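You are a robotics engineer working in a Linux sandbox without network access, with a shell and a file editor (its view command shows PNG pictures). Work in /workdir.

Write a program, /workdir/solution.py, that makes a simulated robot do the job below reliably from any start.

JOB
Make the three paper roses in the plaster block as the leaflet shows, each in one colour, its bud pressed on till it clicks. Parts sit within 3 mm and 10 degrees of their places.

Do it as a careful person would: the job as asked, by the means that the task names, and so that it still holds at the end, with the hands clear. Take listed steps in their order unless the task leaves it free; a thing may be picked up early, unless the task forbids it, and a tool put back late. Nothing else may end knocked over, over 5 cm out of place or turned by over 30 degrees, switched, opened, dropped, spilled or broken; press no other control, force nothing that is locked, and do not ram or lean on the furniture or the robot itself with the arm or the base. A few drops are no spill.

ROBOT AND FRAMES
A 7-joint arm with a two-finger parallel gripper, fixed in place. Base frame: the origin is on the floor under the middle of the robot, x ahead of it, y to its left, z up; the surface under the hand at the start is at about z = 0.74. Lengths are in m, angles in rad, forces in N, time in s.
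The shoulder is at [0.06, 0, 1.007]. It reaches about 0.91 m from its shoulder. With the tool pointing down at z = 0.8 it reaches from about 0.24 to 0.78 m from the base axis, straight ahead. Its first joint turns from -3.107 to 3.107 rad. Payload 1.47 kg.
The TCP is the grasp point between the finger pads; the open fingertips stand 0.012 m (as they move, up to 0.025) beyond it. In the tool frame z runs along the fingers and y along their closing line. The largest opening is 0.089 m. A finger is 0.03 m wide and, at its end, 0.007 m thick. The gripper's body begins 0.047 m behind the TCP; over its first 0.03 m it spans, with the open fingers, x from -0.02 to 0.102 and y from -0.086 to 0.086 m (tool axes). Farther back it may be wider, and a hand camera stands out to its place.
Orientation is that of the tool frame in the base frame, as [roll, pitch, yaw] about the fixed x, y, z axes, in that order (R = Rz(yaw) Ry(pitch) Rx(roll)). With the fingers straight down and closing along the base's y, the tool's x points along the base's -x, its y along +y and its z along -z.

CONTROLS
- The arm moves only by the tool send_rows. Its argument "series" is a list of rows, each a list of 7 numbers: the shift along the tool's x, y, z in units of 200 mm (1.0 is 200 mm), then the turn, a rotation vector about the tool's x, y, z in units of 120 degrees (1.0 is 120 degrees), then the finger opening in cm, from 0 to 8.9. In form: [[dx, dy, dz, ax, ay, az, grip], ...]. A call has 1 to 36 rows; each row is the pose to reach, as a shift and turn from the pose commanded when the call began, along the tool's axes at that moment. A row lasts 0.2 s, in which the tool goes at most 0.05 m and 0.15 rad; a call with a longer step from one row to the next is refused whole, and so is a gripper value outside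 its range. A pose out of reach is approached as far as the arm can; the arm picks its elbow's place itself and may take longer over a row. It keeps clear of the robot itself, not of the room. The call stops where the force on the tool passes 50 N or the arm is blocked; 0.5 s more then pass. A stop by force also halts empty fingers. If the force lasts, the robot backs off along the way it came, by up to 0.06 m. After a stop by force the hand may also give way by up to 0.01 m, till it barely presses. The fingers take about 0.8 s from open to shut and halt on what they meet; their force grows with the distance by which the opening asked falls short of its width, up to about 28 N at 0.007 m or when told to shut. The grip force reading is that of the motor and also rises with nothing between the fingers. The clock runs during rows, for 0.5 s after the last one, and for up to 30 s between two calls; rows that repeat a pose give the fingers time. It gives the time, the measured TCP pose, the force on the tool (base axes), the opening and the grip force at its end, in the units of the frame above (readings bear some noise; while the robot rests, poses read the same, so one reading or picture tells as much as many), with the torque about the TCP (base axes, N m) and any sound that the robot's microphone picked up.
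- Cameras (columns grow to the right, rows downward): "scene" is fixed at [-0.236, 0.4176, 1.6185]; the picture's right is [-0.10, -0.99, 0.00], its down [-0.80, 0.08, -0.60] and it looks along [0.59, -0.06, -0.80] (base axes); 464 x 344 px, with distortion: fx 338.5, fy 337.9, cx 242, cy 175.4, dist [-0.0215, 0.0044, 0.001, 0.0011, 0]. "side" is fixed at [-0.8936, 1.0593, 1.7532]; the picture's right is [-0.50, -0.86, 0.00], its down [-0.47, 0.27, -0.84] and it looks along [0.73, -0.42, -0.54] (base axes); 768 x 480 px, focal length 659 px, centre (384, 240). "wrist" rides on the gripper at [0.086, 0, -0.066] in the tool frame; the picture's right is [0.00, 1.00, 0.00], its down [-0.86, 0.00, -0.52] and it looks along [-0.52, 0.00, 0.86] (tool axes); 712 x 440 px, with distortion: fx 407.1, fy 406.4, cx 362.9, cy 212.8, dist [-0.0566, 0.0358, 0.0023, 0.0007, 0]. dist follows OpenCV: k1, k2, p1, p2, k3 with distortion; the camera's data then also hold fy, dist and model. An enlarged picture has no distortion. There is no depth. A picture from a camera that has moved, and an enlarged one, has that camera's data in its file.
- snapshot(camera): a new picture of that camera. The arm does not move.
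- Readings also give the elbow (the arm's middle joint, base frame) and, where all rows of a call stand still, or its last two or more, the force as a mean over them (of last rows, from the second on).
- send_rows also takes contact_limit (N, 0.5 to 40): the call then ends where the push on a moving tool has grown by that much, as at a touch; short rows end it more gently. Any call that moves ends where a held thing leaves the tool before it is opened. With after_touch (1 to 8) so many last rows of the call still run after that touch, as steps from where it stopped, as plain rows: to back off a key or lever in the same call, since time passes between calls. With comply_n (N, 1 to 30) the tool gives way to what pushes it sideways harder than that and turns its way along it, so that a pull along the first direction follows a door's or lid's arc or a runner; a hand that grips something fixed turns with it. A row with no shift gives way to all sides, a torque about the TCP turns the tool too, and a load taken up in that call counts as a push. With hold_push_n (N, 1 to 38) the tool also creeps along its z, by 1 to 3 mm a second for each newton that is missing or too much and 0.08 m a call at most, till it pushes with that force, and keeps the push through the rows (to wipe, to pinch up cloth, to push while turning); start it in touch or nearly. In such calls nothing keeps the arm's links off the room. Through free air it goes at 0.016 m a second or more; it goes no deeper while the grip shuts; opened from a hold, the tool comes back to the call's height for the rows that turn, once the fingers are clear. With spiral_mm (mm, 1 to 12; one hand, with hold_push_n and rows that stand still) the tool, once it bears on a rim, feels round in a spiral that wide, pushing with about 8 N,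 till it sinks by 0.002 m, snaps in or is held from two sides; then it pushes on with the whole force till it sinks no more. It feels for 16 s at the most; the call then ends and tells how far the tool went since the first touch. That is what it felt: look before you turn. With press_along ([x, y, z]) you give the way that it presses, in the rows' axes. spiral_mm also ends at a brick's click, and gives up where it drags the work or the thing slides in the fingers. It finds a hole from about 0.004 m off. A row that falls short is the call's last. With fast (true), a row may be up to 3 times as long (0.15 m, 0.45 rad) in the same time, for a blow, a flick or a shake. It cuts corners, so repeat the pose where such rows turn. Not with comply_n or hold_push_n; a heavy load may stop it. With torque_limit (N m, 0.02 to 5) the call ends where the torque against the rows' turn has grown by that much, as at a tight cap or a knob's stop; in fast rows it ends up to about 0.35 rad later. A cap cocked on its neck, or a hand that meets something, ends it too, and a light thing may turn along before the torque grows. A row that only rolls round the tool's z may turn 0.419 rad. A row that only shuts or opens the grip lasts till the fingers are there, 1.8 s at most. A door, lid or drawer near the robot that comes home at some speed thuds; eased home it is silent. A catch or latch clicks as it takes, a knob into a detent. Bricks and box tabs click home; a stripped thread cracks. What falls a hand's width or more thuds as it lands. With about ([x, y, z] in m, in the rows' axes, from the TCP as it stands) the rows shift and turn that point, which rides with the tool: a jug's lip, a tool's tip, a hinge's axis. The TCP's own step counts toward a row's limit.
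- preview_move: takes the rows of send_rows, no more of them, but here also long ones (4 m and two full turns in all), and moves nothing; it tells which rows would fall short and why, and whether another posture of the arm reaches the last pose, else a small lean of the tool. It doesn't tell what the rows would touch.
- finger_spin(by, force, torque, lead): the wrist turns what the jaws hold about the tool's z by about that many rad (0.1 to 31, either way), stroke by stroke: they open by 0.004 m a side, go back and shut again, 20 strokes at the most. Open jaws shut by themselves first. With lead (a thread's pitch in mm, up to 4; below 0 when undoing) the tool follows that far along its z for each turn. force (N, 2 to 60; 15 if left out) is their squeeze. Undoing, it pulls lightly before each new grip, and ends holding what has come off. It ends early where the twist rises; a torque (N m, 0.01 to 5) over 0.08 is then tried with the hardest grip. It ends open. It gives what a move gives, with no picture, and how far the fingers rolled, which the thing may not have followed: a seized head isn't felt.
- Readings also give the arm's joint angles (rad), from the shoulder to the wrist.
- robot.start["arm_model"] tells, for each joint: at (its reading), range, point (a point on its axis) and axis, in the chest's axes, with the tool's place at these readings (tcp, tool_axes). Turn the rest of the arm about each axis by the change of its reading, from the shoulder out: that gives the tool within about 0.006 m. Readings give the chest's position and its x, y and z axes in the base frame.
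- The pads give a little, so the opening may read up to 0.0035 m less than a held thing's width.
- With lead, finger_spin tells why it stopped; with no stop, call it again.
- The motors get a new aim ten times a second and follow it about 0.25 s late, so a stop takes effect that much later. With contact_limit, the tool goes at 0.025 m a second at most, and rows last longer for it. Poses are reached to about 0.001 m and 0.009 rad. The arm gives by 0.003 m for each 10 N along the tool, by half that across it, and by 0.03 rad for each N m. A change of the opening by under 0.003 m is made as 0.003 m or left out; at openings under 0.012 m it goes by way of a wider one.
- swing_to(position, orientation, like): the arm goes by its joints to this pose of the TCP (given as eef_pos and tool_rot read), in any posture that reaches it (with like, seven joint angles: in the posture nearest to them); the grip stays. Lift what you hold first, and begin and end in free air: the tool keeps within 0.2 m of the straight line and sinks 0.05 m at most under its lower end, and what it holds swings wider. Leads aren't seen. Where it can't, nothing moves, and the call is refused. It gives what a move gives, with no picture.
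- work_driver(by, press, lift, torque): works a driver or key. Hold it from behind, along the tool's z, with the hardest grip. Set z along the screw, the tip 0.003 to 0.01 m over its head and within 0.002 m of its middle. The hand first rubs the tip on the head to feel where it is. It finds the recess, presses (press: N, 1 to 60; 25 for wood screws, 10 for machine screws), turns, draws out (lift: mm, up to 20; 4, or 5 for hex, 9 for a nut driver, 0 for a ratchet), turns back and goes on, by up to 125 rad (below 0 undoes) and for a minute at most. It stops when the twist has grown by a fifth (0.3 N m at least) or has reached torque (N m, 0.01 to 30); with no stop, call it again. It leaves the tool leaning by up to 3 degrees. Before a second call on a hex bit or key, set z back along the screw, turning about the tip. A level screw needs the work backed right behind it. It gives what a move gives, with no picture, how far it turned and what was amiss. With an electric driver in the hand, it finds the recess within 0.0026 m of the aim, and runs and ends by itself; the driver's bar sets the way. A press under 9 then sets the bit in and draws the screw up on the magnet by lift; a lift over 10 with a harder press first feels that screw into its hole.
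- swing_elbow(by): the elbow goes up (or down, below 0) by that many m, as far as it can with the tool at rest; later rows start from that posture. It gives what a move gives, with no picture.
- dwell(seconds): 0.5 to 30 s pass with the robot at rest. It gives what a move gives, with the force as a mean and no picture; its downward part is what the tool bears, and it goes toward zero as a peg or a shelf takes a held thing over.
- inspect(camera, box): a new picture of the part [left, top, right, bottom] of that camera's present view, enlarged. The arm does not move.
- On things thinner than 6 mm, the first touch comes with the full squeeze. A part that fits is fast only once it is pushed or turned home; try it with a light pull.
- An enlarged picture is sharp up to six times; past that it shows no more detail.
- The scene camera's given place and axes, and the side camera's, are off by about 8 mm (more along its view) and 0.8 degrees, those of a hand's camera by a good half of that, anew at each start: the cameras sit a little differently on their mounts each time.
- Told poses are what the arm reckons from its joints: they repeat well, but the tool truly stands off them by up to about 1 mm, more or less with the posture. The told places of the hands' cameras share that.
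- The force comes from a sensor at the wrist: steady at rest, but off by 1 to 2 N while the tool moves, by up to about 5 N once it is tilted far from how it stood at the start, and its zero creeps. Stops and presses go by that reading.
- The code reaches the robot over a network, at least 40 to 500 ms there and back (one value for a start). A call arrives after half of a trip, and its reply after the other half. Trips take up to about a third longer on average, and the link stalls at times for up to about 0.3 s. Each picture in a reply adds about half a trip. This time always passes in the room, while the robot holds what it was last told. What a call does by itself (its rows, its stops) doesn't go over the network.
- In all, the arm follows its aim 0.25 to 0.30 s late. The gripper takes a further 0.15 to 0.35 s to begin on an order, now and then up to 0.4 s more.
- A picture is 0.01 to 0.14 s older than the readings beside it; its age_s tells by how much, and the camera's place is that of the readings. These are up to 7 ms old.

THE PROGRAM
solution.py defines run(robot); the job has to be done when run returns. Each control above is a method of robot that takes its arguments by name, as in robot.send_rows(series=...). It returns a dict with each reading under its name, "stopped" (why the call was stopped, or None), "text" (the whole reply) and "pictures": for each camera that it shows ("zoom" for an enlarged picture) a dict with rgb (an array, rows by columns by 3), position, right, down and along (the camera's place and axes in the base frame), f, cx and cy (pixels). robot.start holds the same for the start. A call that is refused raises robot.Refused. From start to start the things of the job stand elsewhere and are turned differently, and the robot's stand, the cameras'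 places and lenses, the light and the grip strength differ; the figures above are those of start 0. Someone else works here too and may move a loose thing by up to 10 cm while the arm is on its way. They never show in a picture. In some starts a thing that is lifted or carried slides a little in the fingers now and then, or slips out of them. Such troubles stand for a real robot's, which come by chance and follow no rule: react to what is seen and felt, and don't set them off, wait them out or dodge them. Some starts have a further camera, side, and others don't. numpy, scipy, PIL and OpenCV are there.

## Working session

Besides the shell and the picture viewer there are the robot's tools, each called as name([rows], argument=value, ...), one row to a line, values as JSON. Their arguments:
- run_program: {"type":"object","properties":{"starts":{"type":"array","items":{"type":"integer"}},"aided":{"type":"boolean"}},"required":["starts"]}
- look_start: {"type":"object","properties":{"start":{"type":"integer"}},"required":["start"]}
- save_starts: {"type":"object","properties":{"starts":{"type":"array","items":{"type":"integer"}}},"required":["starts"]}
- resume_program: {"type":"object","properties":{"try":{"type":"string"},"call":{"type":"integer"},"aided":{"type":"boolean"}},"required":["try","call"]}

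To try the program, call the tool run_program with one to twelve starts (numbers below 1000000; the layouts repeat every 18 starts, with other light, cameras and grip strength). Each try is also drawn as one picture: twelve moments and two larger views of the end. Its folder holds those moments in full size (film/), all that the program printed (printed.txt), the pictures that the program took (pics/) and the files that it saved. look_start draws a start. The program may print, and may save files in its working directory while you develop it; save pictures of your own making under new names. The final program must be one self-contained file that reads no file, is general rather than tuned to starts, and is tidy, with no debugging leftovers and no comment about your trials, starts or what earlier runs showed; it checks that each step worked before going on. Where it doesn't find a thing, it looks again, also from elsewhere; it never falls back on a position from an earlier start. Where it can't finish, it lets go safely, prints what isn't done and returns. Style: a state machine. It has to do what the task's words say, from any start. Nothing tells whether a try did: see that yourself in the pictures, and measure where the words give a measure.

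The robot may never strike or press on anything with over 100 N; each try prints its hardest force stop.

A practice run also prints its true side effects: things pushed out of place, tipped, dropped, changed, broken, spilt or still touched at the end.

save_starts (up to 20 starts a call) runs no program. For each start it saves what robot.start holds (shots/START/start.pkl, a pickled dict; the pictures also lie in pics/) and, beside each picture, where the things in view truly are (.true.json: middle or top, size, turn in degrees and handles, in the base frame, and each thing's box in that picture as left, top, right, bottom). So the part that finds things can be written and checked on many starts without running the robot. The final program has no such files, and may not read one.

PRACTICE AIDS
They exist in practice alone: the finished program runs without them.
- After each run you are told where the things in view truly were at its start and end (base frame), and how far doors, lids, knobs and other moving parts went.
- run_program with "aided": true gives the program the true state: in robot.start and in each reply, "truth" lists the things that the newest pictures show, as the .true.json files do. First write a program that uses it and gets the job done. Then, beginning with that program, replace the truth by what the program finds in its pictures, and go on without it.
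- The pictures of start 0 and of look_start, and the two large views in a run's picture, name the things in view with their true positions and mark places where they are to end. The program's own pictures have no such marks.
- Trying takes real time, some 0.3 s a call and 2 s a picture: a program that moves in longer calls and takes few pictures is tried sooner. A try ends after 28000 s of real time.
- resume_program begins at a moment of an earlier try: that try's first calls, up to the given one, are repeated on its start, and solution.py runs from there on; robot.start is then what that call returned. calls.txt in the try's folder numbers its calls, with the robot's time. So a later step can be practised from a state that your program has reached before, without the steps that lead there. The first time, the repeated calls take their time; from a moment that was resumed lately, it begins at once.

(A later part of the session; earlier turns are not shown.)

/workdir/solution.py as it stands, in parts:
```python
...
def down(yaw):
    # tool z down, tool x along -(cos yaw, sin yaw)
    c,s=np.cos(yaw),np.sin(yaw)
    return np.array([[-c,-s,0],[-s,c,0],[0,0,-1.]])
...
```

View /workdir/v/a.png

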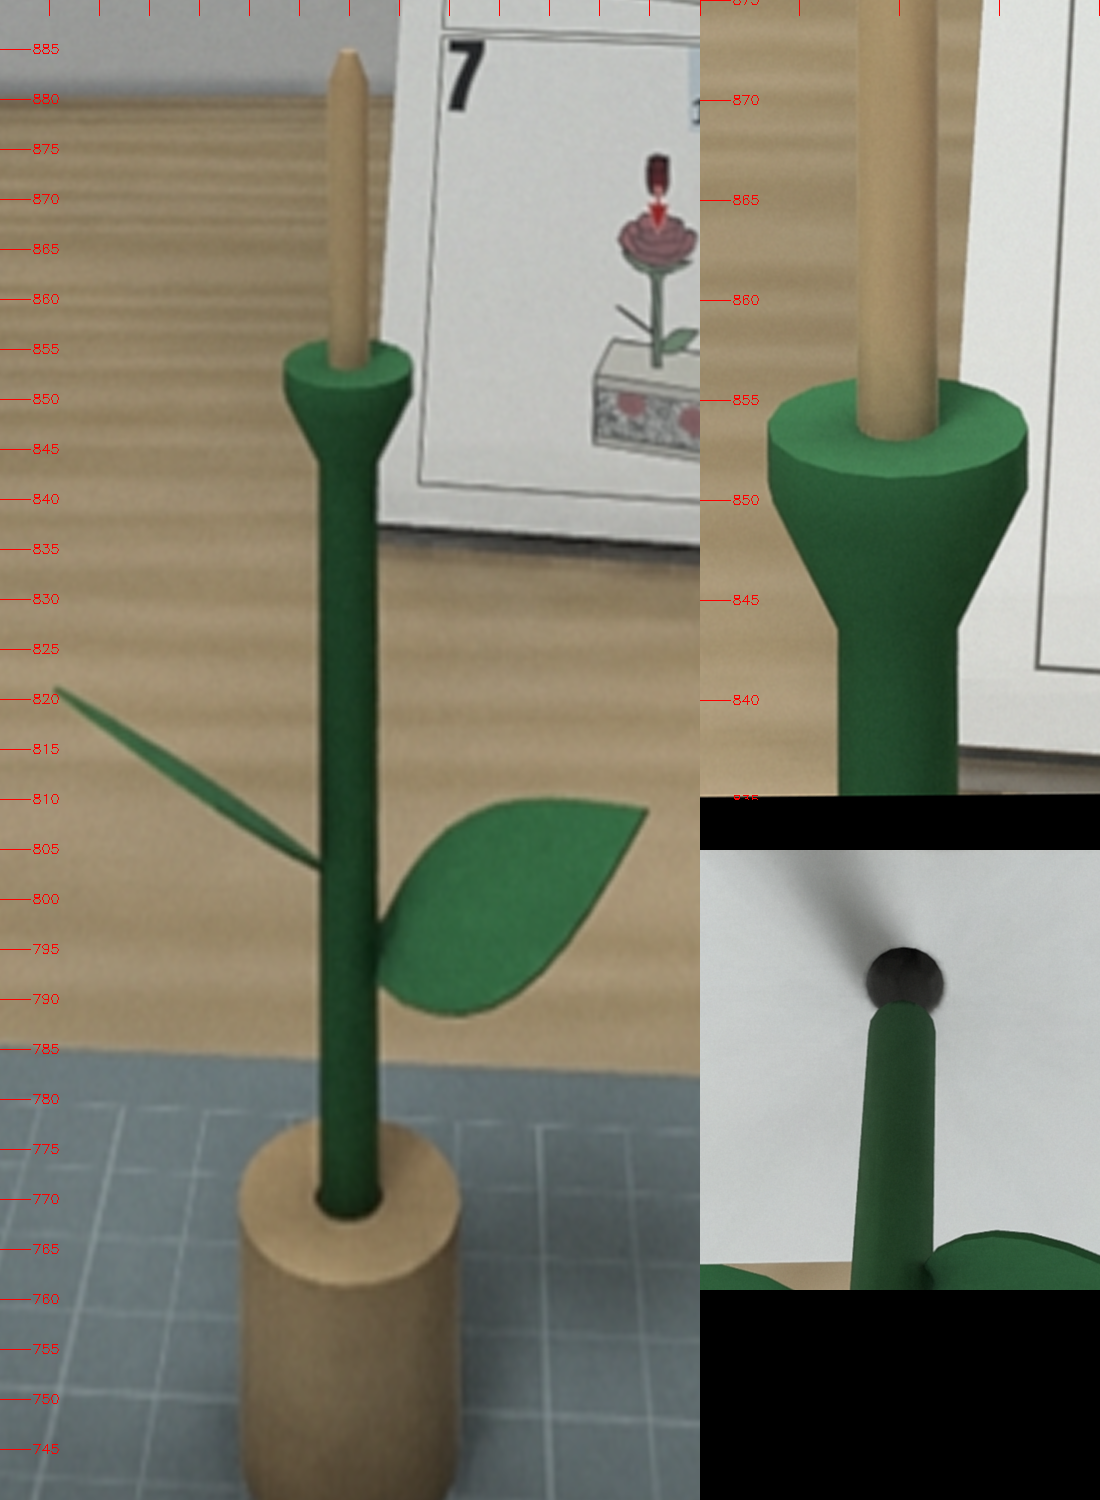

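```bash
cd /workdir
mkdir -p src; cat > src/a_core.py <<'EOF'
"""Builds the three paper roses of the leaflet in the plaster block.

The program is a state machine (class Job). It maps the bench with the hand camera, calibrates that
camera on the block's holes, and then takes the leaflet's steps in order. For each part it fits an
edge model to close pictures, plans a free grasp, measures the part in the fingers and its target,
lowers it under a force guard and looks at the result. Lengths are in mm, angles in rad.
"""
import itertools
from functools import cached_property

import cv2
import numpy as np
from scipy.optimize import least_squares
from scipy.spatial.transform import Rotation

X, Y, Z = np.eye(3)
DEG = np.pi / 180


# ---------------------------------------------------------------- geometry

def unit(v):
    v = np.asarray(v, float)
    return v / np.maximum(np.linalg.norm(v, axis=-1, keepdims=True), 1e-12)


def turn(vector):
    """Rotation matrix of a rotation vector."""
    return cv2.Rodrigues(np.asarray(vector, float))[0]


def turn_vector(R):
    return Rotation.from_matrix(R).as_rotvec()


def heading(angle):
    return np.array([np.cos(angle), np.sin(angle), 0.0])


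def wrap(angle, period=2 * np.pi):
    return (angle + period / 2) % period - period / 2


def lean(axis):
    """The smallest rotation that takes z to this axis."""
    axis = unit(axis)
    side = np.cross(Z, axis)
    return turn((unit(side) if side.any() else X) * np.arccos(np.clip(axis[2], -1, 1)))


class Pose:
    """A rigid placement: position p and axes R."""

    def __init__(self, p, R=np.eye(3)):
        self.p, self.R = np.array(p, float), np.array(R, float)

    def __mul__(self, other):
        return Pose(self.p + self.R @ other.p, self.R @ other.R)

    def __call__(self, points):
        return np.asarray(points, float) @ self.R.T + self.p

    def inverse(self):
        return Pose(-self.p @ self.R, self.R.T)

    def local(self, points):
        return (np.asarray(points, float) - self.p) @ self.R

    def shifted(self, by):
        return Pose(self.p + by, self.R)

    @property
    def axis(self):
        return self.R[:, 2]

    @property
    def tilt(self):
        return np.arccos(np.clip(self.R[2, 2], -1, 1))

    @property
    def spin(self):
        """Turn about the own axis, counted from the frame that has only been leaned."""
        x = lean(self.axis).T @ self.R[:, 0]
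        return np.arctan2(x[1], x[0])


def hand_axes(camera_side, pitch=0.0):
    """Tool pointing down with its camera toward a heading; pitch swings the fingers that way too."""
    x = heading(camera_side)
    return np.column_stack([x, np.cross(-Z, x), -Z]) @ turn(Y * pitch)


# ---------------------------------------------------------------- the arm

OPEN = 88.0


def finger_reach(opening):
    """How far the fingertips stand beyond the TCP; the linkage draws them back as they open."""
    return np.sqrt(55.0 ** 2 - ((opening - 19.0) / 2) ** 2) - 29.7


class Kinematics:
    """Forward and inverse kinematics from the robot's own arm model."""

    def __init__(self, start):
        model = start["arm_model"]
        chest = Pose(np.array(start["chest position"]) * 1000, np.array(start["chest axes"]).T)
        self.rest = np.array(model["at"])
        self.low, self.high = np.array(model["range"]).T
        self.points = chest(np.array(model["point"]) * 1000)
        self.axes = unit(np.array(model["axis"]) @ chest.R.T)
        axes = Rotation.from_matrix(chest.R @ np.array(model["tool_axes"]).T).as_matrix()
        self.tool = Pose(chest(np.array(model["tcp"]) * 1000), axes)
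        self.shoulder = self.points[1]

    def forward(self, q):
        """Tool pose, and a point and the direction of each joint's axis."""
        R, p = np.eye(3), np.zeros(3)
        points, axes = np.empty((7, 3)), np.empty((7, 3))
        for i in range(7):
            points[i], axes[i] = R @ self.points[i] + p, R @ self.axes[i]
            R = R @ turn(self.axes[i] * (q[i] - self.rest[i]))
            p = points[i] - R @ self.points[i]
        return Pose(p, R) * self.tool, points, axes

    def azimuth(self, p):
        return np.arctan2(p[1] - self.shoulder[1], p[0] - self.shoulder[0])

    def radius(self, p):
        return np.hypot(*(p - self.shoulder)[:2])

    def solve(self, goal, seed):
        """Joint angles near the seed that reach the goal with room to spare, or None."""
        q = np.array(seed, float)
        for _ in range(30):
            tool, points, axes = self.forward(q)
            miss = np.r_[goal.p - tool.p, 300 * turn_vector(goal.R @ tool.R.T)]
            if np.linalg.norm(miss) < 0.3:
                stretch = np.linalg.norm(points[5] - self.shoulder)
                roomy = np.all((q > self.low + 0.12) & (q < self.high - 0.12))
                return q if roomy and 230 < stretch < 640 else None
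            J = np.vstack([np.cross(axes, tool.p - points).T, 300 * axes.T])[:, [0, 1, 3, 4, 5, 6]]
            step = np.insert(np.linalg.solve(J.T @ J + 40 * np.eye(6), J.T @ miss), 2, 0.0)
            q += step * min(1.0, 0.5 / abs(step).max())
        return None

    def postures(self, goal):
        """The elbow-up postures that reach the goal, the least twisted one first."""
        found = []
        for side in (1, -1):
            wrist = goal.p - 246 * goal.axis
            out = heading(self.azimuth(wrist))
            forearm = unit(out - 0.5 * Z)
            across = unit(forearm - (forearm @ goal.axis) * goal.axis) * side
            wrist = wrist - 76 * across
            if np.linalg.norm(wrist - self.shoulder) > 680:
                continue
            normal = np.cross(Z, out)
            bend_axis = unit(np.cross(forearm, goal.axis)) * side
            q5 = np.arctan2(np.cross(normal, bend_axis) @ forearm, normal @ bend_axis)
            q6 = side * np.arccos(np.clip(forearm @ goal.axis, -1, 1))
            q7 = np.arctan2(-across @ goal.R[:, 1], across @ goal.R[:, 0])
            stretch = np.clip(np.linalg.norm(wrist - self.shoulder), 200, 640)
            bend = np.pi - np.arccos((298 ** 2 + 351 ** 2 - stretch ** 2) / (2 * 298 * 351)) + 0.4
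            q = self.solve(goal, [self.azimuth(wrist), 1.4 - 0.65 * bend, 0, bend, q5, q6, q7])
            if q is not None and q[3] > 0.6 and abs(q[4]) < 2.3:
                found.append(q)
        return sorted(found, key=lambda q: abs(q[4]))


class Arm:
    """Sends motions and keeps track of the pose that the robot was last told."""

    def __init__(self, robot):
        self.robot = robot
        self.kin = Kinematics(robot.start)
        self.reply = robot.start
        self.aim = self.pose
        self.grip = min(self.opening, OPEN)

    @property
    def pose(self):
        axes = Rotation.from_euler("xyz", self.reply["tool_rot"]).as_matrix()
        return Pose(np.array(self.reply["eef_pos"]) * 1000, axes)

    @property
    def joints(self):
        return np.array(self.reply["joint angles"])

    @property
    def opening(self):
        return self.reply["grip_width"] * 1000

    @property
    def force(self):
        return np.array(self.reply["ft_force"])

    def move(self, goal, step=35.0, rest=0, **guard):
        """Straight move in steps of so many mm per row. True if it ran to its end."""
        shift = self.aim.local(goal.p)
        spin = turn_vector(self.aim.R.T @ goal.R)
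        count = int(max(1, np.ceil(np.linalg.norm(shift) / step), np.ceil(np.linalg.norm(spin) / 0.12)))
        count = min(count, 36 - rest)
        rows = [[*(shift * k / count / 200), *(spin * k / count / (120 * DEG)), self.grip / 10]
                for k in [*range(1, count + 1), *[count] * rest]]
        start = self.aim
        self.reply = self.robot.send_rows(series=[[float(v) for v in row] for row in rows], **guard)
        self.aim = goal
        if self.reply["stopped"]:
            way = goal.p - start.p
            part = np.clip((self.pose.p - start.p) @ way / max(way @ way, 1e-6), 0, 1)
            self.aim = Pose(start.p + part * way, start.R @ turn(spin * part))
        missed = self._resync()
        return not (self.reply["stopped"] or missed)

    def swing(self, goal, joints):
        """Move by the joints to a pose in a chosen posture. True if it got there."""
        angles = Rotation.from_matrix(goal.R).as_euler("xyz")
        try:
            self.reply = self.robot.swing_to(position=(goal.p / 1000).tolist(), orientation=angles.tolist(),
                                             like=[float(v) for v in joints])
        except self.robot.Refused:
            return False
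        self.aim = goal
        return not (self._resync() or self.reply["stopped"])

    def set_grip(self, opening):
        self.grip = float(np.clip(opening, 0, OPEN))
        self.move(self.aim, rest=2)

    def _resync(self):
        """Adopts the measured pose where the arm has clearly not followed its aim."""
        pose = self.pose
        missed = (np.linalg.norm(pose.p - self.aim.p) > 3
                  or np.linalg.norm(turn_vector(pose.R @ self.aim.R.T)) > 0.03)
        if missed:
            self.aim = pose
        return missed


# ---------------------------------------------------------------- the hand camera

CAMERA = Pose([86.3, 0, -65.9], np.column_stack([Y, unit([-0.856, 0, -0.517]), unit([-0.517, 0, 0.856])]))
NADIR = np.arctan2(0.517, 0.856)


class View:
    """An undistorted picture of the hand camera with the tool pose that it was taken from."""

    def __init__(self, eye, picture, tcp, opening):
        self.eye, self.opening = eye, opening
        self.f = picture["f"]
        self.centre = np.array([picture["cx"], picture["cy"]], float)
        self.rgb = picture["rgb"]
        self.size = np.array(self.rgb.shape[1::-1])
        if "dist" in picture:
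            lens = np.array([[self.f, 0, picture["cx"]], [0, picture["fy"], picture["cy"]], [0, 0, 1]])
            ideal = lens.copy()
            ideal[1, 1] = self.f
            maps = cv2.initUndistortRectifyMap(lens, np.array(picture["dist"], float), None, ideal,
                                               tuple(self.size), cv2.CV_32FC1)
            self.rgb = cv2.remap(self.rgb, *maps, cv2.INTER_CUBIC, borderMode=cv2.BORDER_REPLICATE)
        axes = np.column_stack([picture["right"], picture["down"], picture["along"]])
        self.tool = Pose(tcp, Rotation.from_matrix(axes @ CAMERA.R.T).as_matrix())

    @property
    def camera(self):
        return self.tool * self.eye.mount

    def project(self, points, camera=None):
        d = (camera or self.camera).local(points)
        return self.centre + self.f * d[..., :2] / np.maximum(d[..., 2:], 1.0)

    def rays(self, pixels):
        d = (np.asarray(pixels, float) - self.centre) / self.f
        return unit(np.concatenate([d, np.ones_like(d[..., :1])], -1) @ self.camera.R.T)

    def on_plane(self, pixels, height):
        rays, eye = self.rays(pixels), self.camera.p
        return eye + rays * (height - eye[2]) / np.minimum(rays[..., 2:], -1e-3)

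    def scale(self, point):
        """Pixels per mm at this point."""
        return self.f / max(self.camera.local(point)[2], 1.0)

    def contains(self, pixels, margin=0):
        return np.all((pixels >= margin) & (pixels <= self.size - 1 - margin), axis=-1)

    def sample(self, image, pixels, outside=0):
        """Nearest values of an image of this view."""
        index = np.clip(np.rint(pixels), 0, self.size - 1).astype(int)
        return np.where(self.contains(pixels), image[index[..., 1], index[..., 0]], outside)

    @cached_property
    def logs(self):
        """Smoothed logarithm of the colours: its gradient hardly depends on the exposure."""
        return cv2.GaussianBlur(np.log(self.rgb.astype(np.float32) + 20), (0, 0), 0.9)

    @cached_property
    def fingers(self):
        """Mask of the pixels that the gripper covers."""
        mask = np.zeros(self.rgb.shape[:2], np.uint8)
        half, tip = self.opening / 2, finger_reach(self.opening)
        boxes = [((-16, 16.5), (half - 0.6, half + 8.5), (tip - 45, tip + 1)),
                 ((-12, 13), (half, half + 18), (tip - 45, tip - 14)),
                 ((-16, 16), (half, half + 42), (tip - 65, tip - 30))]
        for box, side in itertools.product(boxes, (1, -1)):
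            corners = np.array(list(itertools.product(*box))) * [1, side, 1]
            cv2.fillConvexPoly(mask, cv2.convexHull(np.int32(self.project(self.tool(corners)))), 1)
        return mask.astype(bool)

    @cached_property
    def classes(self):
        return classify(self.rgb, self.eye.white, self.fingers)


class Eye:
    """Takes pictures with the hand camera and holds its calibration."""

    def __init__(self, arm):
        self.arm = arm
        self.mount = CAMERA
        self.white = np.ones(3)
        self.lens = arm.robot.start["pictures"].get("wrist")

    def _view(self, picture):
        return View(self, picture, self.arm.pose.p, self.arm.opening)

    def wide(self):
        self.lens = self.arm.robot.snapshot(camera="wrist")["pictures"]["wrist"]
        return self._view(self.lens)

    def close(self, centre, radius):
        """Enlarged picture of a ball round a point."""
        lens = self.lens
        size = np.array(lens["rgb"].shape[1::-1])
        d = (self.arm.pose * self.mount).local(centre)
        half = np.clip(lens["f"] * radius / max(d[2], 40.0), 36, size[1] / 2 - 1)
        half = np.array([max(half, 59), half])
        middle = np.clip([lens["cx"], lens["cy"]] + lens["f"] * d[:2] / max(d[2], 40.0), half, size - half)
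        box = [int(v) for v in np.r_[middle - half, middle + half]]
        return self._view(self.arm.robot.inspect(camera="wrist", box=box)["pictures"]["zoom"])

    def facing(self, point, axes, distance, offset=(0.0, 0.0)):
        """Tool pose from which the point is seen at this depth, offset (mm) right and down."""
        return Pose(point - axes @ self.mount([*offset, distance]), axes)
EOF
cat > dev_collect.py <<'EOF'

import pickle,time
def dump(store,name,v,**kw):
    store[name]=dict(png=cv2.imencode('.png',v.rgb)[1],f=v.f,c=v.centre,p=v.tool.p,R=v.tool.R,opening=v.opening,**kw)
def run(robot):
    t0=time.time()
    arm=Arm(robot); eye=Eye(arm); kin=arm.kin; store={}; truth={}
    def tr(r):
        for t in r.get('truth',[]): truth[(t['name'],tuple(t['centre']))]=t
    tr(robot.start)
    def go(g,tag=''):
        qs=kin.postures(g)
        if not qs: print('no ik',tag); return False
        ok=arm.swing(g,qs[0])
        if not ok: print('swing failed',tag,qs[0],arm.reply['stopped'])
        elif abs(arm.joints-qs[0]).max()>0.1: print('other posture',tag,qs[0],arm.joints)
        return ok
    arm.move(Pose([*arm.aim.p[:2],1090],arm.aim.R))
    for i,az in enumerate(np.arange(-78,118,13)*DEG):
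        P=kin.shoulder*[1,1,0]+heading(az)*530+Z*740
        g=eye.facing(P,hand_axes(az+np.pi/2,23*DEG),450,(0,-62))
        if i==0: go(g,'survey')
        else: arm.move(g,rest=1)
        dump(store,f'survey{i}',eye.wide()); tr(arm.reply)
    print('survey',arm.reply['clock'],time.time()-t0,arm.joints,arm.aim.p)
    b=[t for t in truth.values() if 'block' in t['name']][0]; B=np.array(b['centre'])*1000+Z*25; az=kin.azimuth(B)
    go(Pose(B+Z*290,hand_axes(az+np.pi/2)))
    for i,(side,pitch,d) in enumerate([(90,31,300),(90,0,160),(135,-10,230),(180,31,170),(180,0,300),(225,-10,230),(270,0,160),(270,31,300)]):
        if go(eye.facing(B,hand_axes(az+side*DEG,pitch*DEG),d),'cal'): dump(store,f'cal{i}',eye.wide()); tr(arm.reply)
    print('cal',arm.reply['clock'],time.time()-t0)
    things=sorted([t for t in truth.values() if 'block' not in t['name']],key=lambda t:kin.azimuth(np.array(t['centre'])*1000))
    for i,t in enumerate(things):
        if 'calyx' in t['name'] and i%3: continue
        P=np.array(t['centre'])*1000; az=kin.azimuth(P); stem='stem' in t['name']
        R=hand_axes(az+np.pi if 0 else az,NADIR+(0 if kin.radius(P)<700 else .2)-(.2 if stem else 0))
        g=eye.facing(P,R,290 if stem else 260,(55,-25))
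        if go(g,t['name']):
            dump(store,f'part{i}a',eye.close(P,75 if stem else 62),truth=t)
            arm.move(g.shifted(R[:,1]*110),rest=1); dump(store,f'part{i}b',eye.close(P,75 if stem else 62),truth=t)
    print('parts',arm.reply['clock'],time.time()-t0)
    store['truth']=list(truth.values())
    pickle.dump(store,open('store.pkl','wb'))
EOF
cat src/a_core.py dev_collect.py > solution.py
python3 - <<'EOF'
import pickle,time
exec(open('src/a_core.py').read())
np.set_printoptions(precision=2,suppress=True,linewidth=200)
k=Kinematics(pickle.load(open('shots/2/start.pkl','rb')))
rng=np.random.default_rng(0); n=0;m=0; t=time.time(); bad=[]
for i in range(600):
    q=np.array([rng.uniform(-1,1.5),rng.uniform(-.6,1.2),0,rng.uniform(.8,2.7),rng.uniform(-2,2),rng.uniform(-.6,2),rng.uniform(-2.9,2.9)])
    T,P,_=k.forward(q)
    if T.axis[2]>0.05 or not 760<T.p[2]<1100 or not 230<np.linalg.norm(P[5]-k.shoulder)<640: continue
    n+=1; r=k.postures(T); m+=bool(r)
    if not r: bad.append(q)
print(n,m,(time.time()-t)/n); print(np.array(bad)[:12])
for s in (0,90,180,270): print(k.postures(Pose([500,0,900],hand_axes(s*DEG))),k.postures(Pose([500,0,900],hand_axes(s*DEG,np.pi/2))))
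EOF
```

```text
199 196 0.002439161041873184
[[ 0.14  1.19  0.    1.11  0.54 -0.08 -0.47]
 [ 0.39  1.2   0.    1.21 -0.22 -0.46  1.8 ]
 [-0.88  0.18  0.    2.31 -0.2  -0.51 -0.78]]
[array([ 0.  , -0.01,  0.  ,  2.26,  0.  ,  0.89,  0.  ])] []
[array([ 0.  , -0.01,  0.  ,  2.26,  0.  ,  0.89, -1.57])] [array([-0.55,  0.65,  0.  ,  1.91,  1.1 ,  1.86, -2.63])]
[] []
[array([-0.  , -0.01,  0.  ,  2.26,  0.  ,  0.89,  1.57])] [array([ 0.55,  0.65,  0.  ,  1.91, -1.1 ,  1.86,  2.63])]
```

run_program(starts=[0,7,9,11], aided=true)

```text
start 0: the program ran to its end; ended at 97 s after 90 calls; force stops 0; side effects: none; picture: runs/009_start0/film.png
truly, at the start (base frame, m): plaster block middle [0.428, 0.411, 0.765], turned 25.0 degrees; rose stem middle [0.165, 0.719, 0.815], turned -40.0 degrees; green calyx middle [0.173, 0.588, 0.763], turned -40.0 degrees; red large petal ring middle [0.277, 0.501, 0.755], turned -171.0 degrees; red medium petal ring middle [0.487, 0.148, 0.756], turned -3.0 degrees; red small petal ring middle [0.086, 0.485, 0.756], turned -73.0 degrees; rose stem middle [0.303, 0.603, 0.815], turned -40.0 degrees; green calyx middle [0.181, 0.458, 0.763], turned -40.0 degrees; cream large petal ring middle [0.234, 0.661, 0.767], turned -40.0 degrees; cream medium petal ring middle [0.391, 0.123, 0.753], turned 112.0 degrees; cream small petal ring middle [0.59, 0.354, 0.756], turned -141.0 degrees; rose stem middle [0.576, 0.294, 0.815], turned -46.0 degrees; green calyx middle [0.7, 0.165, 0.763], turned -46.0 degrees; pink large petal ring middle [0.624, 0.211, 0.757], turned 129.0 degrees; pink medium petal ring middle [0.032, 0.591, 0.756], turned 52.0 degrees; pink small petal ring middle [0.639, 0.043, 0.756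], turned 101.0 degrees
truly, at the end (base frame, m): plaster block middle [0.428, 0.411, 0.765], turned 25.0 degrees; rose stem middle [0.165, 0.719, 0.815], turned -40.0 degrees; green calyx middle [0.173, 0.588, 0.763], turned -40.0 degrees; red large petal ring middle [0.277, 0.501, 0.755], turned -171.0 degrees; red medium petal ring middle [0.487, 0.148, 0.756], turned -3.0 degrees; red small petal ring middle [0.086, 0.485, 0.756], turned -73.0 degrees; rose stem middle [0.303, 0.603, 0.815], turned -40.0 degrees; green calyx middle [0.181, 0.458, 0.763], turned -40.0 degrees; cream large petal ring middle [0.234, 0.661, 0.767], turned -40.0 degrees; cream medium petal ring middle [0.391, 0.123, 0.753], turned 112.0 degrees; cream small petal ring middle [0.59, 0.354, 0.756], turned -141.0 degrees; rose stem middle [0.576, 0.294, 0.815], turned -46.0 degrees; green calyx middle [0.7, 0.165, 0.763], turned -46.0 degrees; pink large petal ring middle [0.624, 0.211, 0.757], turned 129.0 degrees; pink medium petal ring middle [0.032, 0.591, 0.756], turned 52.0 degrees; pink small petal ring middle [0.639, 0.043, 0.756], turned 101.0 degrees
survey 33.0 49.288856983184814 [ 0.895  0.517  1.236  1.37  -0.087  1.567 -1.534] [-134.69751907  495.67861248 1099.86400245]
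other posture cal [ 0.96349257  0.13189692  0.          2.07468937 -0.18550641  0.83563102
 -2.11544343] [ 0.84   0.136  0.129  2.07  -0.211  0.843 -2.096]
no ik cal
no ik cal
cal 51.6 72.00355195999146
other posture pink small petal ring [ 0.16224939 -0.01563091  0.          2.4550968  -0.27784863  0.16683636
  0.34983426] [ 0.368 -0.016 -0.206  2.457 -0.293  0.164  0.363]
no ik red medium petal ring
no ik cream medium petal ring
other posture pink large petal ring [ 0.44577663  0.04598727  0.          2.37861688 -0.25449036  0.181108
  0.32582069] [ 0.548  0.045 -0.099  2.381 -0.236  0.176  0.311]
parts 97.0 129.10664439201355

start 7: the program ran to its end; ended at 89 s after 90 calls; force stops 0; side effects: none; picture: runs/009_start7/film.png
truly, at the start (base frame, m): plaster block middle [0.365, 0.428, 0.765], turned -157.0 degrees; rose stem middle [0.143, 0.729, 0.815], turned -44.0 degrees; green calyx middle [0.142, 0.598, 0.763], turned -44.0 degrees; red large petal ring middle [0.218, 0.516, 0.758], turned 133.0 degrees; red medium petal ring middle [0.579, 0.166, 0.757], turned -61.0 degrees; red small petal ring middle [0.13, 0.39, 0.752], turned -80.0 degrees; rose stem middle [0.273, 0.604, 0.815], turned -44.0 degrees; green calyx middle [0.141, 0.467, 0.763], turned -44.0 degrees; cream large petal ring middle [0.208, 0.666, 0.767], turned -44.0 degrees; cream medium petal ring middle [0.448, 0.127, 0.756], turned 171.0 degrees; cream small petal ring middle [0.587, 0.369, 0.756], turned 143.0 degrees; rose stem middle [0.595, 0.304, 0.815], turned -41.0 degrees; green calyx middle [0.731, 0.186, 0.763], turned -41.0 degrees; pink large petal ring middle [0.532, 0.232, 0.767], turned -41.0 degrees; pink medium petal ring middle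 [0.153, 0.807, 0.753], turned 141.0 degrees; pink small petal ring middle [0.646, 0.079, 0.756], turned -33.0 degrees
truly, at the end (base frame, m): plaster block middle [0.365, 0.428, 0.765], turned -157.0 degrees; rose stem middle [0.143, 0.729, 0.815], turned -44.0 degrees; green calyx middle [0.142, 0.598, 0.763], turned -44.0 degrees; red large petal ring middle [0.218, 0.516, 0.758], turned 133.0 degrees; red medium petal ring middle [0.579, 0.166, 0.757], turned -61.0 degrees; red small petal ring middle [0.13, 0.39, 0.752], turned -80.0 degrees; rose stem middle [0.273, 0.604, 0.815], turned -44.0 degrees; green calyx middle [0.141, 0.467, 0.763], turned -44.0 degrees; cream large petal ring middle [0.208, 0.666, 0.767], turned -44.0 degrees; cream medium petal ring middle [0.448, 0.127, 0.756], turned 171.0 degrees; cream small petal ring middle [0.587, 0.369, 0.756], turned 143.0 degrees; rose stem middle [0.595, 0.304, 0.815], turned -41.0 degrees; green calyx middle [0.731, 0.186, 0.763], turned -41.0 degrees; pink large petal ring middle [0.532, 0.232, 0.767], turned -41.0 degrees; pink medium petal ring middle [0.153, 0.807, 0.753], turned 141.0 degrees; pink small petal ring middle [0.646, 0.079, 0.756], turned -33.0 degrees
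survey 31.5 46.11049246788025 [ 0.902  0.513  1.222  1.367 -0.08   1.571 -1.536] [-134.59751907  495.57861248 1099.86400245]
other posture cal [ 1.08093058  0.05153608  0.          2.17431718 -0.18971819  0.81753875
 -2.10392956] [ 0.953  0.052  0.126  2.175 -0.192  0.817 -2.105]
no ik cal
no ik cal
cal 48.6 66.63916897773743
other posture pink small petal ring [ 0.2216393   0.01574306  0.          2.41848352 -0.26828309  0.17170085
  0.339624  ] [ 0.353  0.017 -0.131  2.419 -0.267  0.171  0.339]
other posture red medium petal ring [ 0.40156515 -0.12924985  0.          2.57654218 -0.30277966  0.15993611
  0.37793466] [ 0.305 -0.127  0.103  2.576 -0.269  0.161  0.361]
no ik cream medium petal ring
no ik red small petal ring
other posture green calyx [ 1.52507738  0.0372706   0.          2.36979258 -0.23683938  0.19820482
  0.30966079] [ 1.381  0.038  0.143  2.37  -0.274  0.197  0.339]
parts 88.5 117.94816470146179

start 9: the program ran to its end; ended at 89 s after 78 calls; force stops 0; side effects: none; picture: runs/009_start9/film.png
truly, at the start (base frame, m): plaster block middle [0.465, 0.046, 0.765], turned -71.0 degrees; rose stem middle [0.542, 0.445, 0.815], turned -87.0 degrees; green calyx middle [0.452, 0.35, 0.763], turned -87.0 degrees; red large petal ring middle [0.462, 0.235, 0.756], turned -148.0 degrees; red medium petal ring middle [0.302, -0.246, 0.753], turned -22.0 degrees; red small petal ring middle [0.485, 0.502, 0.751], turned 20.0 degrees; rose stem middle [0.552, 0.265, 0.815], turned -87.0 degrees; green calyx middle [0.363, 0.255, 0.763], turned -87.0 degrees; cream large petal ring middle [0.547, 0.355, 0.767], turned -87.0 degrees; cream medium petal ring middle [0.406, -0.137, 0.756], turned 165.0 degrees; cream small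 petal ring middle [0.423, -0.262, 0.756], turned 52.0 degrees; rose stem middle [0.562, -0.181, 0.815], turned -96.0 degrees; green calyx middle [0.544, -0.36, 0.763], turned -96.0 degrees; pink large petal ring middle [0.488, -0.153, 0.756], turned -103.0 degrees; pink medium petal ring middle [0.389, 0.496, 0.752], turned -107.0 degrees; pink small petal ring middle [0.42, -0.351, 0.756], turned 140.0 degrees
truly, at the end (base frame, m): plaster block middle [0.465, 0.046, 0.765], turned -71.0 degrees; rose stem middle [0.542, 0.445, 0.815], turned -87.0 degrees; green calyx middle [0.452, 0.35, 0.763], turned -87.0 degrees; red large petal ring middle [0.462, 0.235, 0.756], turned -148.0 degrees; red medium petal ring middle [0.302, -0.246, 0.753], turned -22.0 degrees; red small petal ring middle [0.485, 0.502, 0.751], turned 20.0 degrees; rose stem middle [0.552, 0.265, 0.815], turned -87.0 degrees; green calyx middle [0.363, 0.255, 0.763], turned -87.0 degrees; cream large petal ring middle [0.547, 0.355, 0.767], turned -87.0 degrees; cream medium petal ring middle [0.406, -0.137, 0.756], turned 165.0 degrees; cream small petal ring middle [0.423, -0.262, 0.756], turned 52.0 degrees; rose stem middle [0.562, -0.181, 0.815], turned -96.0 degrees; green calyx middle [0.544, -0.36, 0.763], turned -96.0 degrees; pink large petal ring middle [0.488, -0.153, 0.756], turned -103.0 degrees; pink medium petal ring middle [0.389, 0.496, 0.752], turned -107.0 degrees; pink small petal ring middle [0.42, -0.351, 0.756], turned 140.0 degrees
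survey 33.4 47.24684739112854 [ 0.911  0.518  1.216  1.358 -0.082  1.58  -1.539] [-134.69751907  495.77861248 1099.86400245]
other posture cal [ 1.03995127e-01 -4.59295230e-02  0.00000000e+00  2.42600722e+00
 -1.75830674e-04  7.61587070e-01 -1.57924408e+00] [-0.077 -0.044  0.182  2.421  0.012  0.77  -1.587]
no ik cal
no ik cal
other posture cal [ 1.21253011e-01 -4.56187246e-02  0.00000000e+00  2.42565482e+00
 -1.77142741e-04  7.61628650e-01  1.57960827e+00] [ 0.017 -0.047  0.105  2.424  0.009  0.764  1.573]
cal 52.4 69.62660646438599
no ik red medium petal ring
no ik cream small petal ring
no ik cream medium petal ring
no ik pink large petal ring
other posture rose stem [ 0.60899468 -0.04258093  0.          2.07141763 -0.05562983  0.77235742
  0.14841582] [ 0.471 -0.044  0.133  2.073 -0.044  0.77   0.138]
other posture pink medium petal ring [ 1.07045696  0.03689025  0.          2.4069984  -0.27724537  0.16212734
  0.34694844] [ 0.932  0.038  0.138  2.403 -0.295  0.166  0.363]
parts 88.6 111.31635284423828

start 11: the program ran to its end; ended at 106 s after 94 calls; force stops 0; side effects: none; picture: runs/009_start11/film.png
truly, at the start (base frame, m): plaster block middle [0.464, 0.374, 0.765], turned 69.0 degrees; rose stem middle [0.228, 0.694, 0.815], turned -47.0 degrees; green calyx middle [0.22, 0.563, 0.763], turned -47.0 degrees; red large petal ring middle [0.303, 0.513, 0.756], turned 88.0 degrees; red medium petal ring middle [0.607, 0.074, 0.756], turned -39.0 degrees; red small petal ring middle [0.277, 0.698, 0.756], turned 33.0 degrees; rose stem middle [0.351, 0.563, 0.815], turned -47.0 degrees; green calyx middle [0.213, 0.432, 0.763], turned -47.0 degrees; cream large petal ring middle [0.289, 0.628, 0.767], turned -47.0 degrees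; cream medium petal ring middle [0.723, 0.032, 0.756], turned 135.0 degrees; cream small petal ring middle [0.468, 0.09, 0.756], turned 9.0 degrees; rose stem middle [0.626, 0.248, 0.815], turned -46.0 degrees; green calyx middle [0.752, 0.118, 0.763], turned -46.0 degrees; pink large petal ring middle [0.512, 0.193, 0.755], turned 11.0 degrees; pink medium petal ring middle [0.061, 0.62, 0.751], turned 124.0 degrees; pink small petal ring middle [0.546, 0.102, 0.756], turned -150.0 degrees
truly, at the end (base frame, m): plaster block middle [0.464, 0.374, 0.765], turned 69.0 degrees; rose stem middle [0.228, 0.694, 0.815], turned -47.0 degrees; green calyx middle [0.22, 0.563, 0.763], turned -47.0 degrees; red large petal ring middle [0.303, 0.513, 0.756], turned 88.0 degrees; red medium petal ring middle [0.607, 0.074, 0.756], turned -39.0 degrees; red small petal ring middle [0.277, 0.698, 0.756], turned 33.0 degrees; rose stem middle [0.351, 0.563, 0.815], turned -47.0 degrees; green calyx middle [0.213, 0.432, 0.763], turned -47.0 degrees; cream large petal ring middle [0.289, 0.628, 0.767], turned -47.0 degrees; cream medium petal ring middle [0.723, 0.032, 0.756], turned 135.0 degrees; cream small petal ring middle [0.468, 0.09, 0.756], turned 9.0 degrees; rose stem middle [0.626, 0.248, 0.815], turned -46.0 degrees; green calyx middle [0.752, 0.118, 0.763], turned -46.0 degrees; pink large petal ring middle [0.512, 0.193, 0.755], turned 11.0 degrees; pink medium petal ring middle [0.061, 0.62, 0.751], turned 124.0 degrees; pink small petal ring middle [0.546, 0.102, 0.756], turned -150.0 degrees
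survey 35.3 49.7350914478302 [ 0.904  0.515  1.222  1.367 -0.08   1.571 -1.536] [-134.89751907  495.57861248 1099.86400245]
other posture cal [ 0.86973226  0.12918967  0.          2.07846318 -0.185785    0.83446053
 -2.11513666] [ 0.763  0.131  0.112  2.073 -0.208  0.841 -2.1  ]
no ik cal
no ik cal
cal 52.5 69.75594401359558
other posture red medium petal ring [ 0.22460432 -0.10245657  0.          2.55223367 -0.30166689  0.15717382
  0.37535979] [ 0.099 -0.105  0.131  2.557 -0.267  0.152  0.353]
no ik cream small petal ring
other posture green calyx [ 1.38536821 -0.0165841   0.          2.43311876 -0.2537611   0.18941345
  0.32786719] [ 1.25  -0.017  0.134  2.438 -0.258  0.183  0.33 ]
parts 105.5 131.37788343429565
```

```bash
cd /workdir; ls runs
```

```text
002_start2
003_start2
004_start2
005_start2
006_start2
007_start2
008_start2
009_start0
009_start11
009_start7
009_start9
```

```bash
cd /workdir && ls -la . src v runs | head -120
```

```text
.:
total 132
drwxr-xr-x  8 agent agent  4096 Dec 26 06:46 .
drwxr-xr-x 22 root  root   4096 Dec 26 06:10 ..
-rw-r--r--  1 agent agent  2321 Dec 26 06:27 ba0.py
-rw-r--r--  1 agent agent   963 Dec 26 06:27 ba1.py
-rw-r--r--  1 agent agent  2396 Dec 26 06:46 dev_collect.py
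-rw-r--r--  1 agent agent   176 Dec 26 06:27 he2.npy
-rw-r--r--  1 agent agent  1397 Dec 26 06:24 kin.py
-rw-r--r--  1 agent agent  2624 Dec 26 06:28 lib_probe.py
-rw-r--r--  1 agent agent   863 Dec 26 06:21 mont.py
drwxr-xr-x  2 agent agent  4096 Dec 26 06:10 pics
-rw-r--r--  1 agent agent   320 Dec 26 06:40 poses_C.npy
-rw-r--r--  1 agent agent   368 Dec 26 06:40 poses_L.npy
-rw-r--r--  1 agent agent   320 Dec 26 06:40 poses_M.npy
-rw-r--r--  1 agent agent   368 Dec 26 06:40 poses_S.npy
drwxr-xr-x 13 agent agent  4096 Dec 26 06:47 runs
-rw-r--r--  1 agent agent  1935 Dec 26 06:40 shape0.py
-rw-r--r--  1 agent agent  4364 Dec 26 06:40 shape1.py
-rw-r--r--  1 agent agent  1322 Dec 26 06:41 shape2.py
-rw-r--r--  1 agent agent  1795 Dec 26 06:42 shape3.py
-rw-r--r--  1 agent agent   320 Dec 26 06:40 shape_C.npy
-rw-r--r--  1 agent agent   344 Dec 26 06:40 shape_L.npy
-rw-r--r--  1 agent agent   344 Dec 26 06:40 shape_M.npy
-rw-r--r--  1 agent agent   344 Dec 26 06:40 shape_S.npy
drwxr-xr-x 20 agent agent  4096 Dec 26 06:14 shots
-rw-r--r--  1 agent agent 16299 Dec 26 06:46 solution.py
drwxr-xr-x  2 agent agent  4096 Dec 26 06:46 src
drwxr-xr-x  3 agent agent  4096 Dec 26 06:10 start0
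drwxr-xr-x  2 agent agent  4096 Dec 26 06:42 v

runs:
total 52
drwxr-xr-x 13 agent agent 4096 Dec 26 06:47 .
drwxr-xr-x  8 agent agent 4096 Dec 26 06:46 ..
drwxr-xr-x  4 agent agent 4096 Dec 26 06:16 002_start2
drwxr-xr-x  4 agent agent 4096 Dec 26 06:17 003_start2
drwxr-xr-x  4 agent agent 4096 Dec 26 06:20 004_start2
drwxr-xr-x  4 agent agent 4096 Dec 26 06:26 005_start2
drwxr-xr-x  4 agent agent 4096 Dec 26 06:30 006_start2
drwxr-xr-x  4 agent agent 4096 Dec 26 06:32 007_start2
drwxr-xr-x  4 agent agent 4096 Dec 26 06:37 008_start2
drwxr-xr-x  4 agent agent 4096 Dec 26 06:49 009_start0
drwxr-xr-x  4 agent agent 4096 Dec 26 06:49 009_start11
drwxr-xr-x  4 agent agent 4096 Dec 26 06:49 009_start7
drwxr-xr-x  4 agent agent 4096 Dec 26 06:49 009_start9

src:
total 24
drwxr-xr-x 2 agent agent  4096 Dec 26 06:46 .
drwxr-xr-x 8 agent agent  4096 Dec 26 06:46 ..
-rw-r--r-- 1 agent agent 13903 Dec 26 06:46 a_core.py

v:
total 23592
drwxr-xr-x 2 agent agent    4096 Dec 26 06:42 .
drwxr-xr-x 8 agent agent    4096 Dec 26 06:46 ..
-rw-r--r-- 1 agent agent 1381420 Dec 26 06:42 a.png
-rw-r--r-- 1 agent agent 2069968 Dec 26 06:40 b.png
-rw-r--r-- 1 agent agent 1878928 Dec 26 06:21 c.png
-rw-r--r-- 1 agent agent 1273378 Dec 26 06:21 d.png
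-rw-r--r-- 1 agent agent  544789 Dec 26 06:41 fitC.png
-rw-r--r-- 1 agent agent  516422 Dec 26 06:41 fitL.png
-rw-r--r-- 1 agent agent  494615 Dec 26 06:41 fitM.png
-rw-r--r-- 1 agent agent  570665 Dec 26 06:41 fitS.png
-rw-r--r-- 1 agent agent  367141 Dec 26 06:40 l_notch.png
-rw-r--r-- 1 agent agent  347220 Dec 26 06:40 m_notch.png
-rw-r--r-- 1 agent agent 1211239 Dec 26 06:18 row0.png
-rw-r--r-- 1 agent agent 1305612 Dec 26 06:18 row1.png
-rw-r--r-- 1 agent agent 1333581 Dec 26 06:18 row2.png
-rw-r--r-- 1 agent agent  393477 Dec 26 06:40 s_notch.png
-rw-r--r-- 1 agent agent 2317500 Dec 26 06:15 scene0.png
-rw-r--r-- 1 agent agent 2293923 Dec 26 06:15 scene1.png
-rw-r--r-- 1 agent agent 2315609 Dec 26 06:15 side0.png
-rw-r--r-- 1 agent agent 2322345 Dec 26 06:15 side1.png
-rw-r--r-- 1 agent agent  312270 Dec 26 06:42 st_foot.png
-rw-r--r-- 1 agent agent  857038 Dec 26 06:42 st_side.png
```

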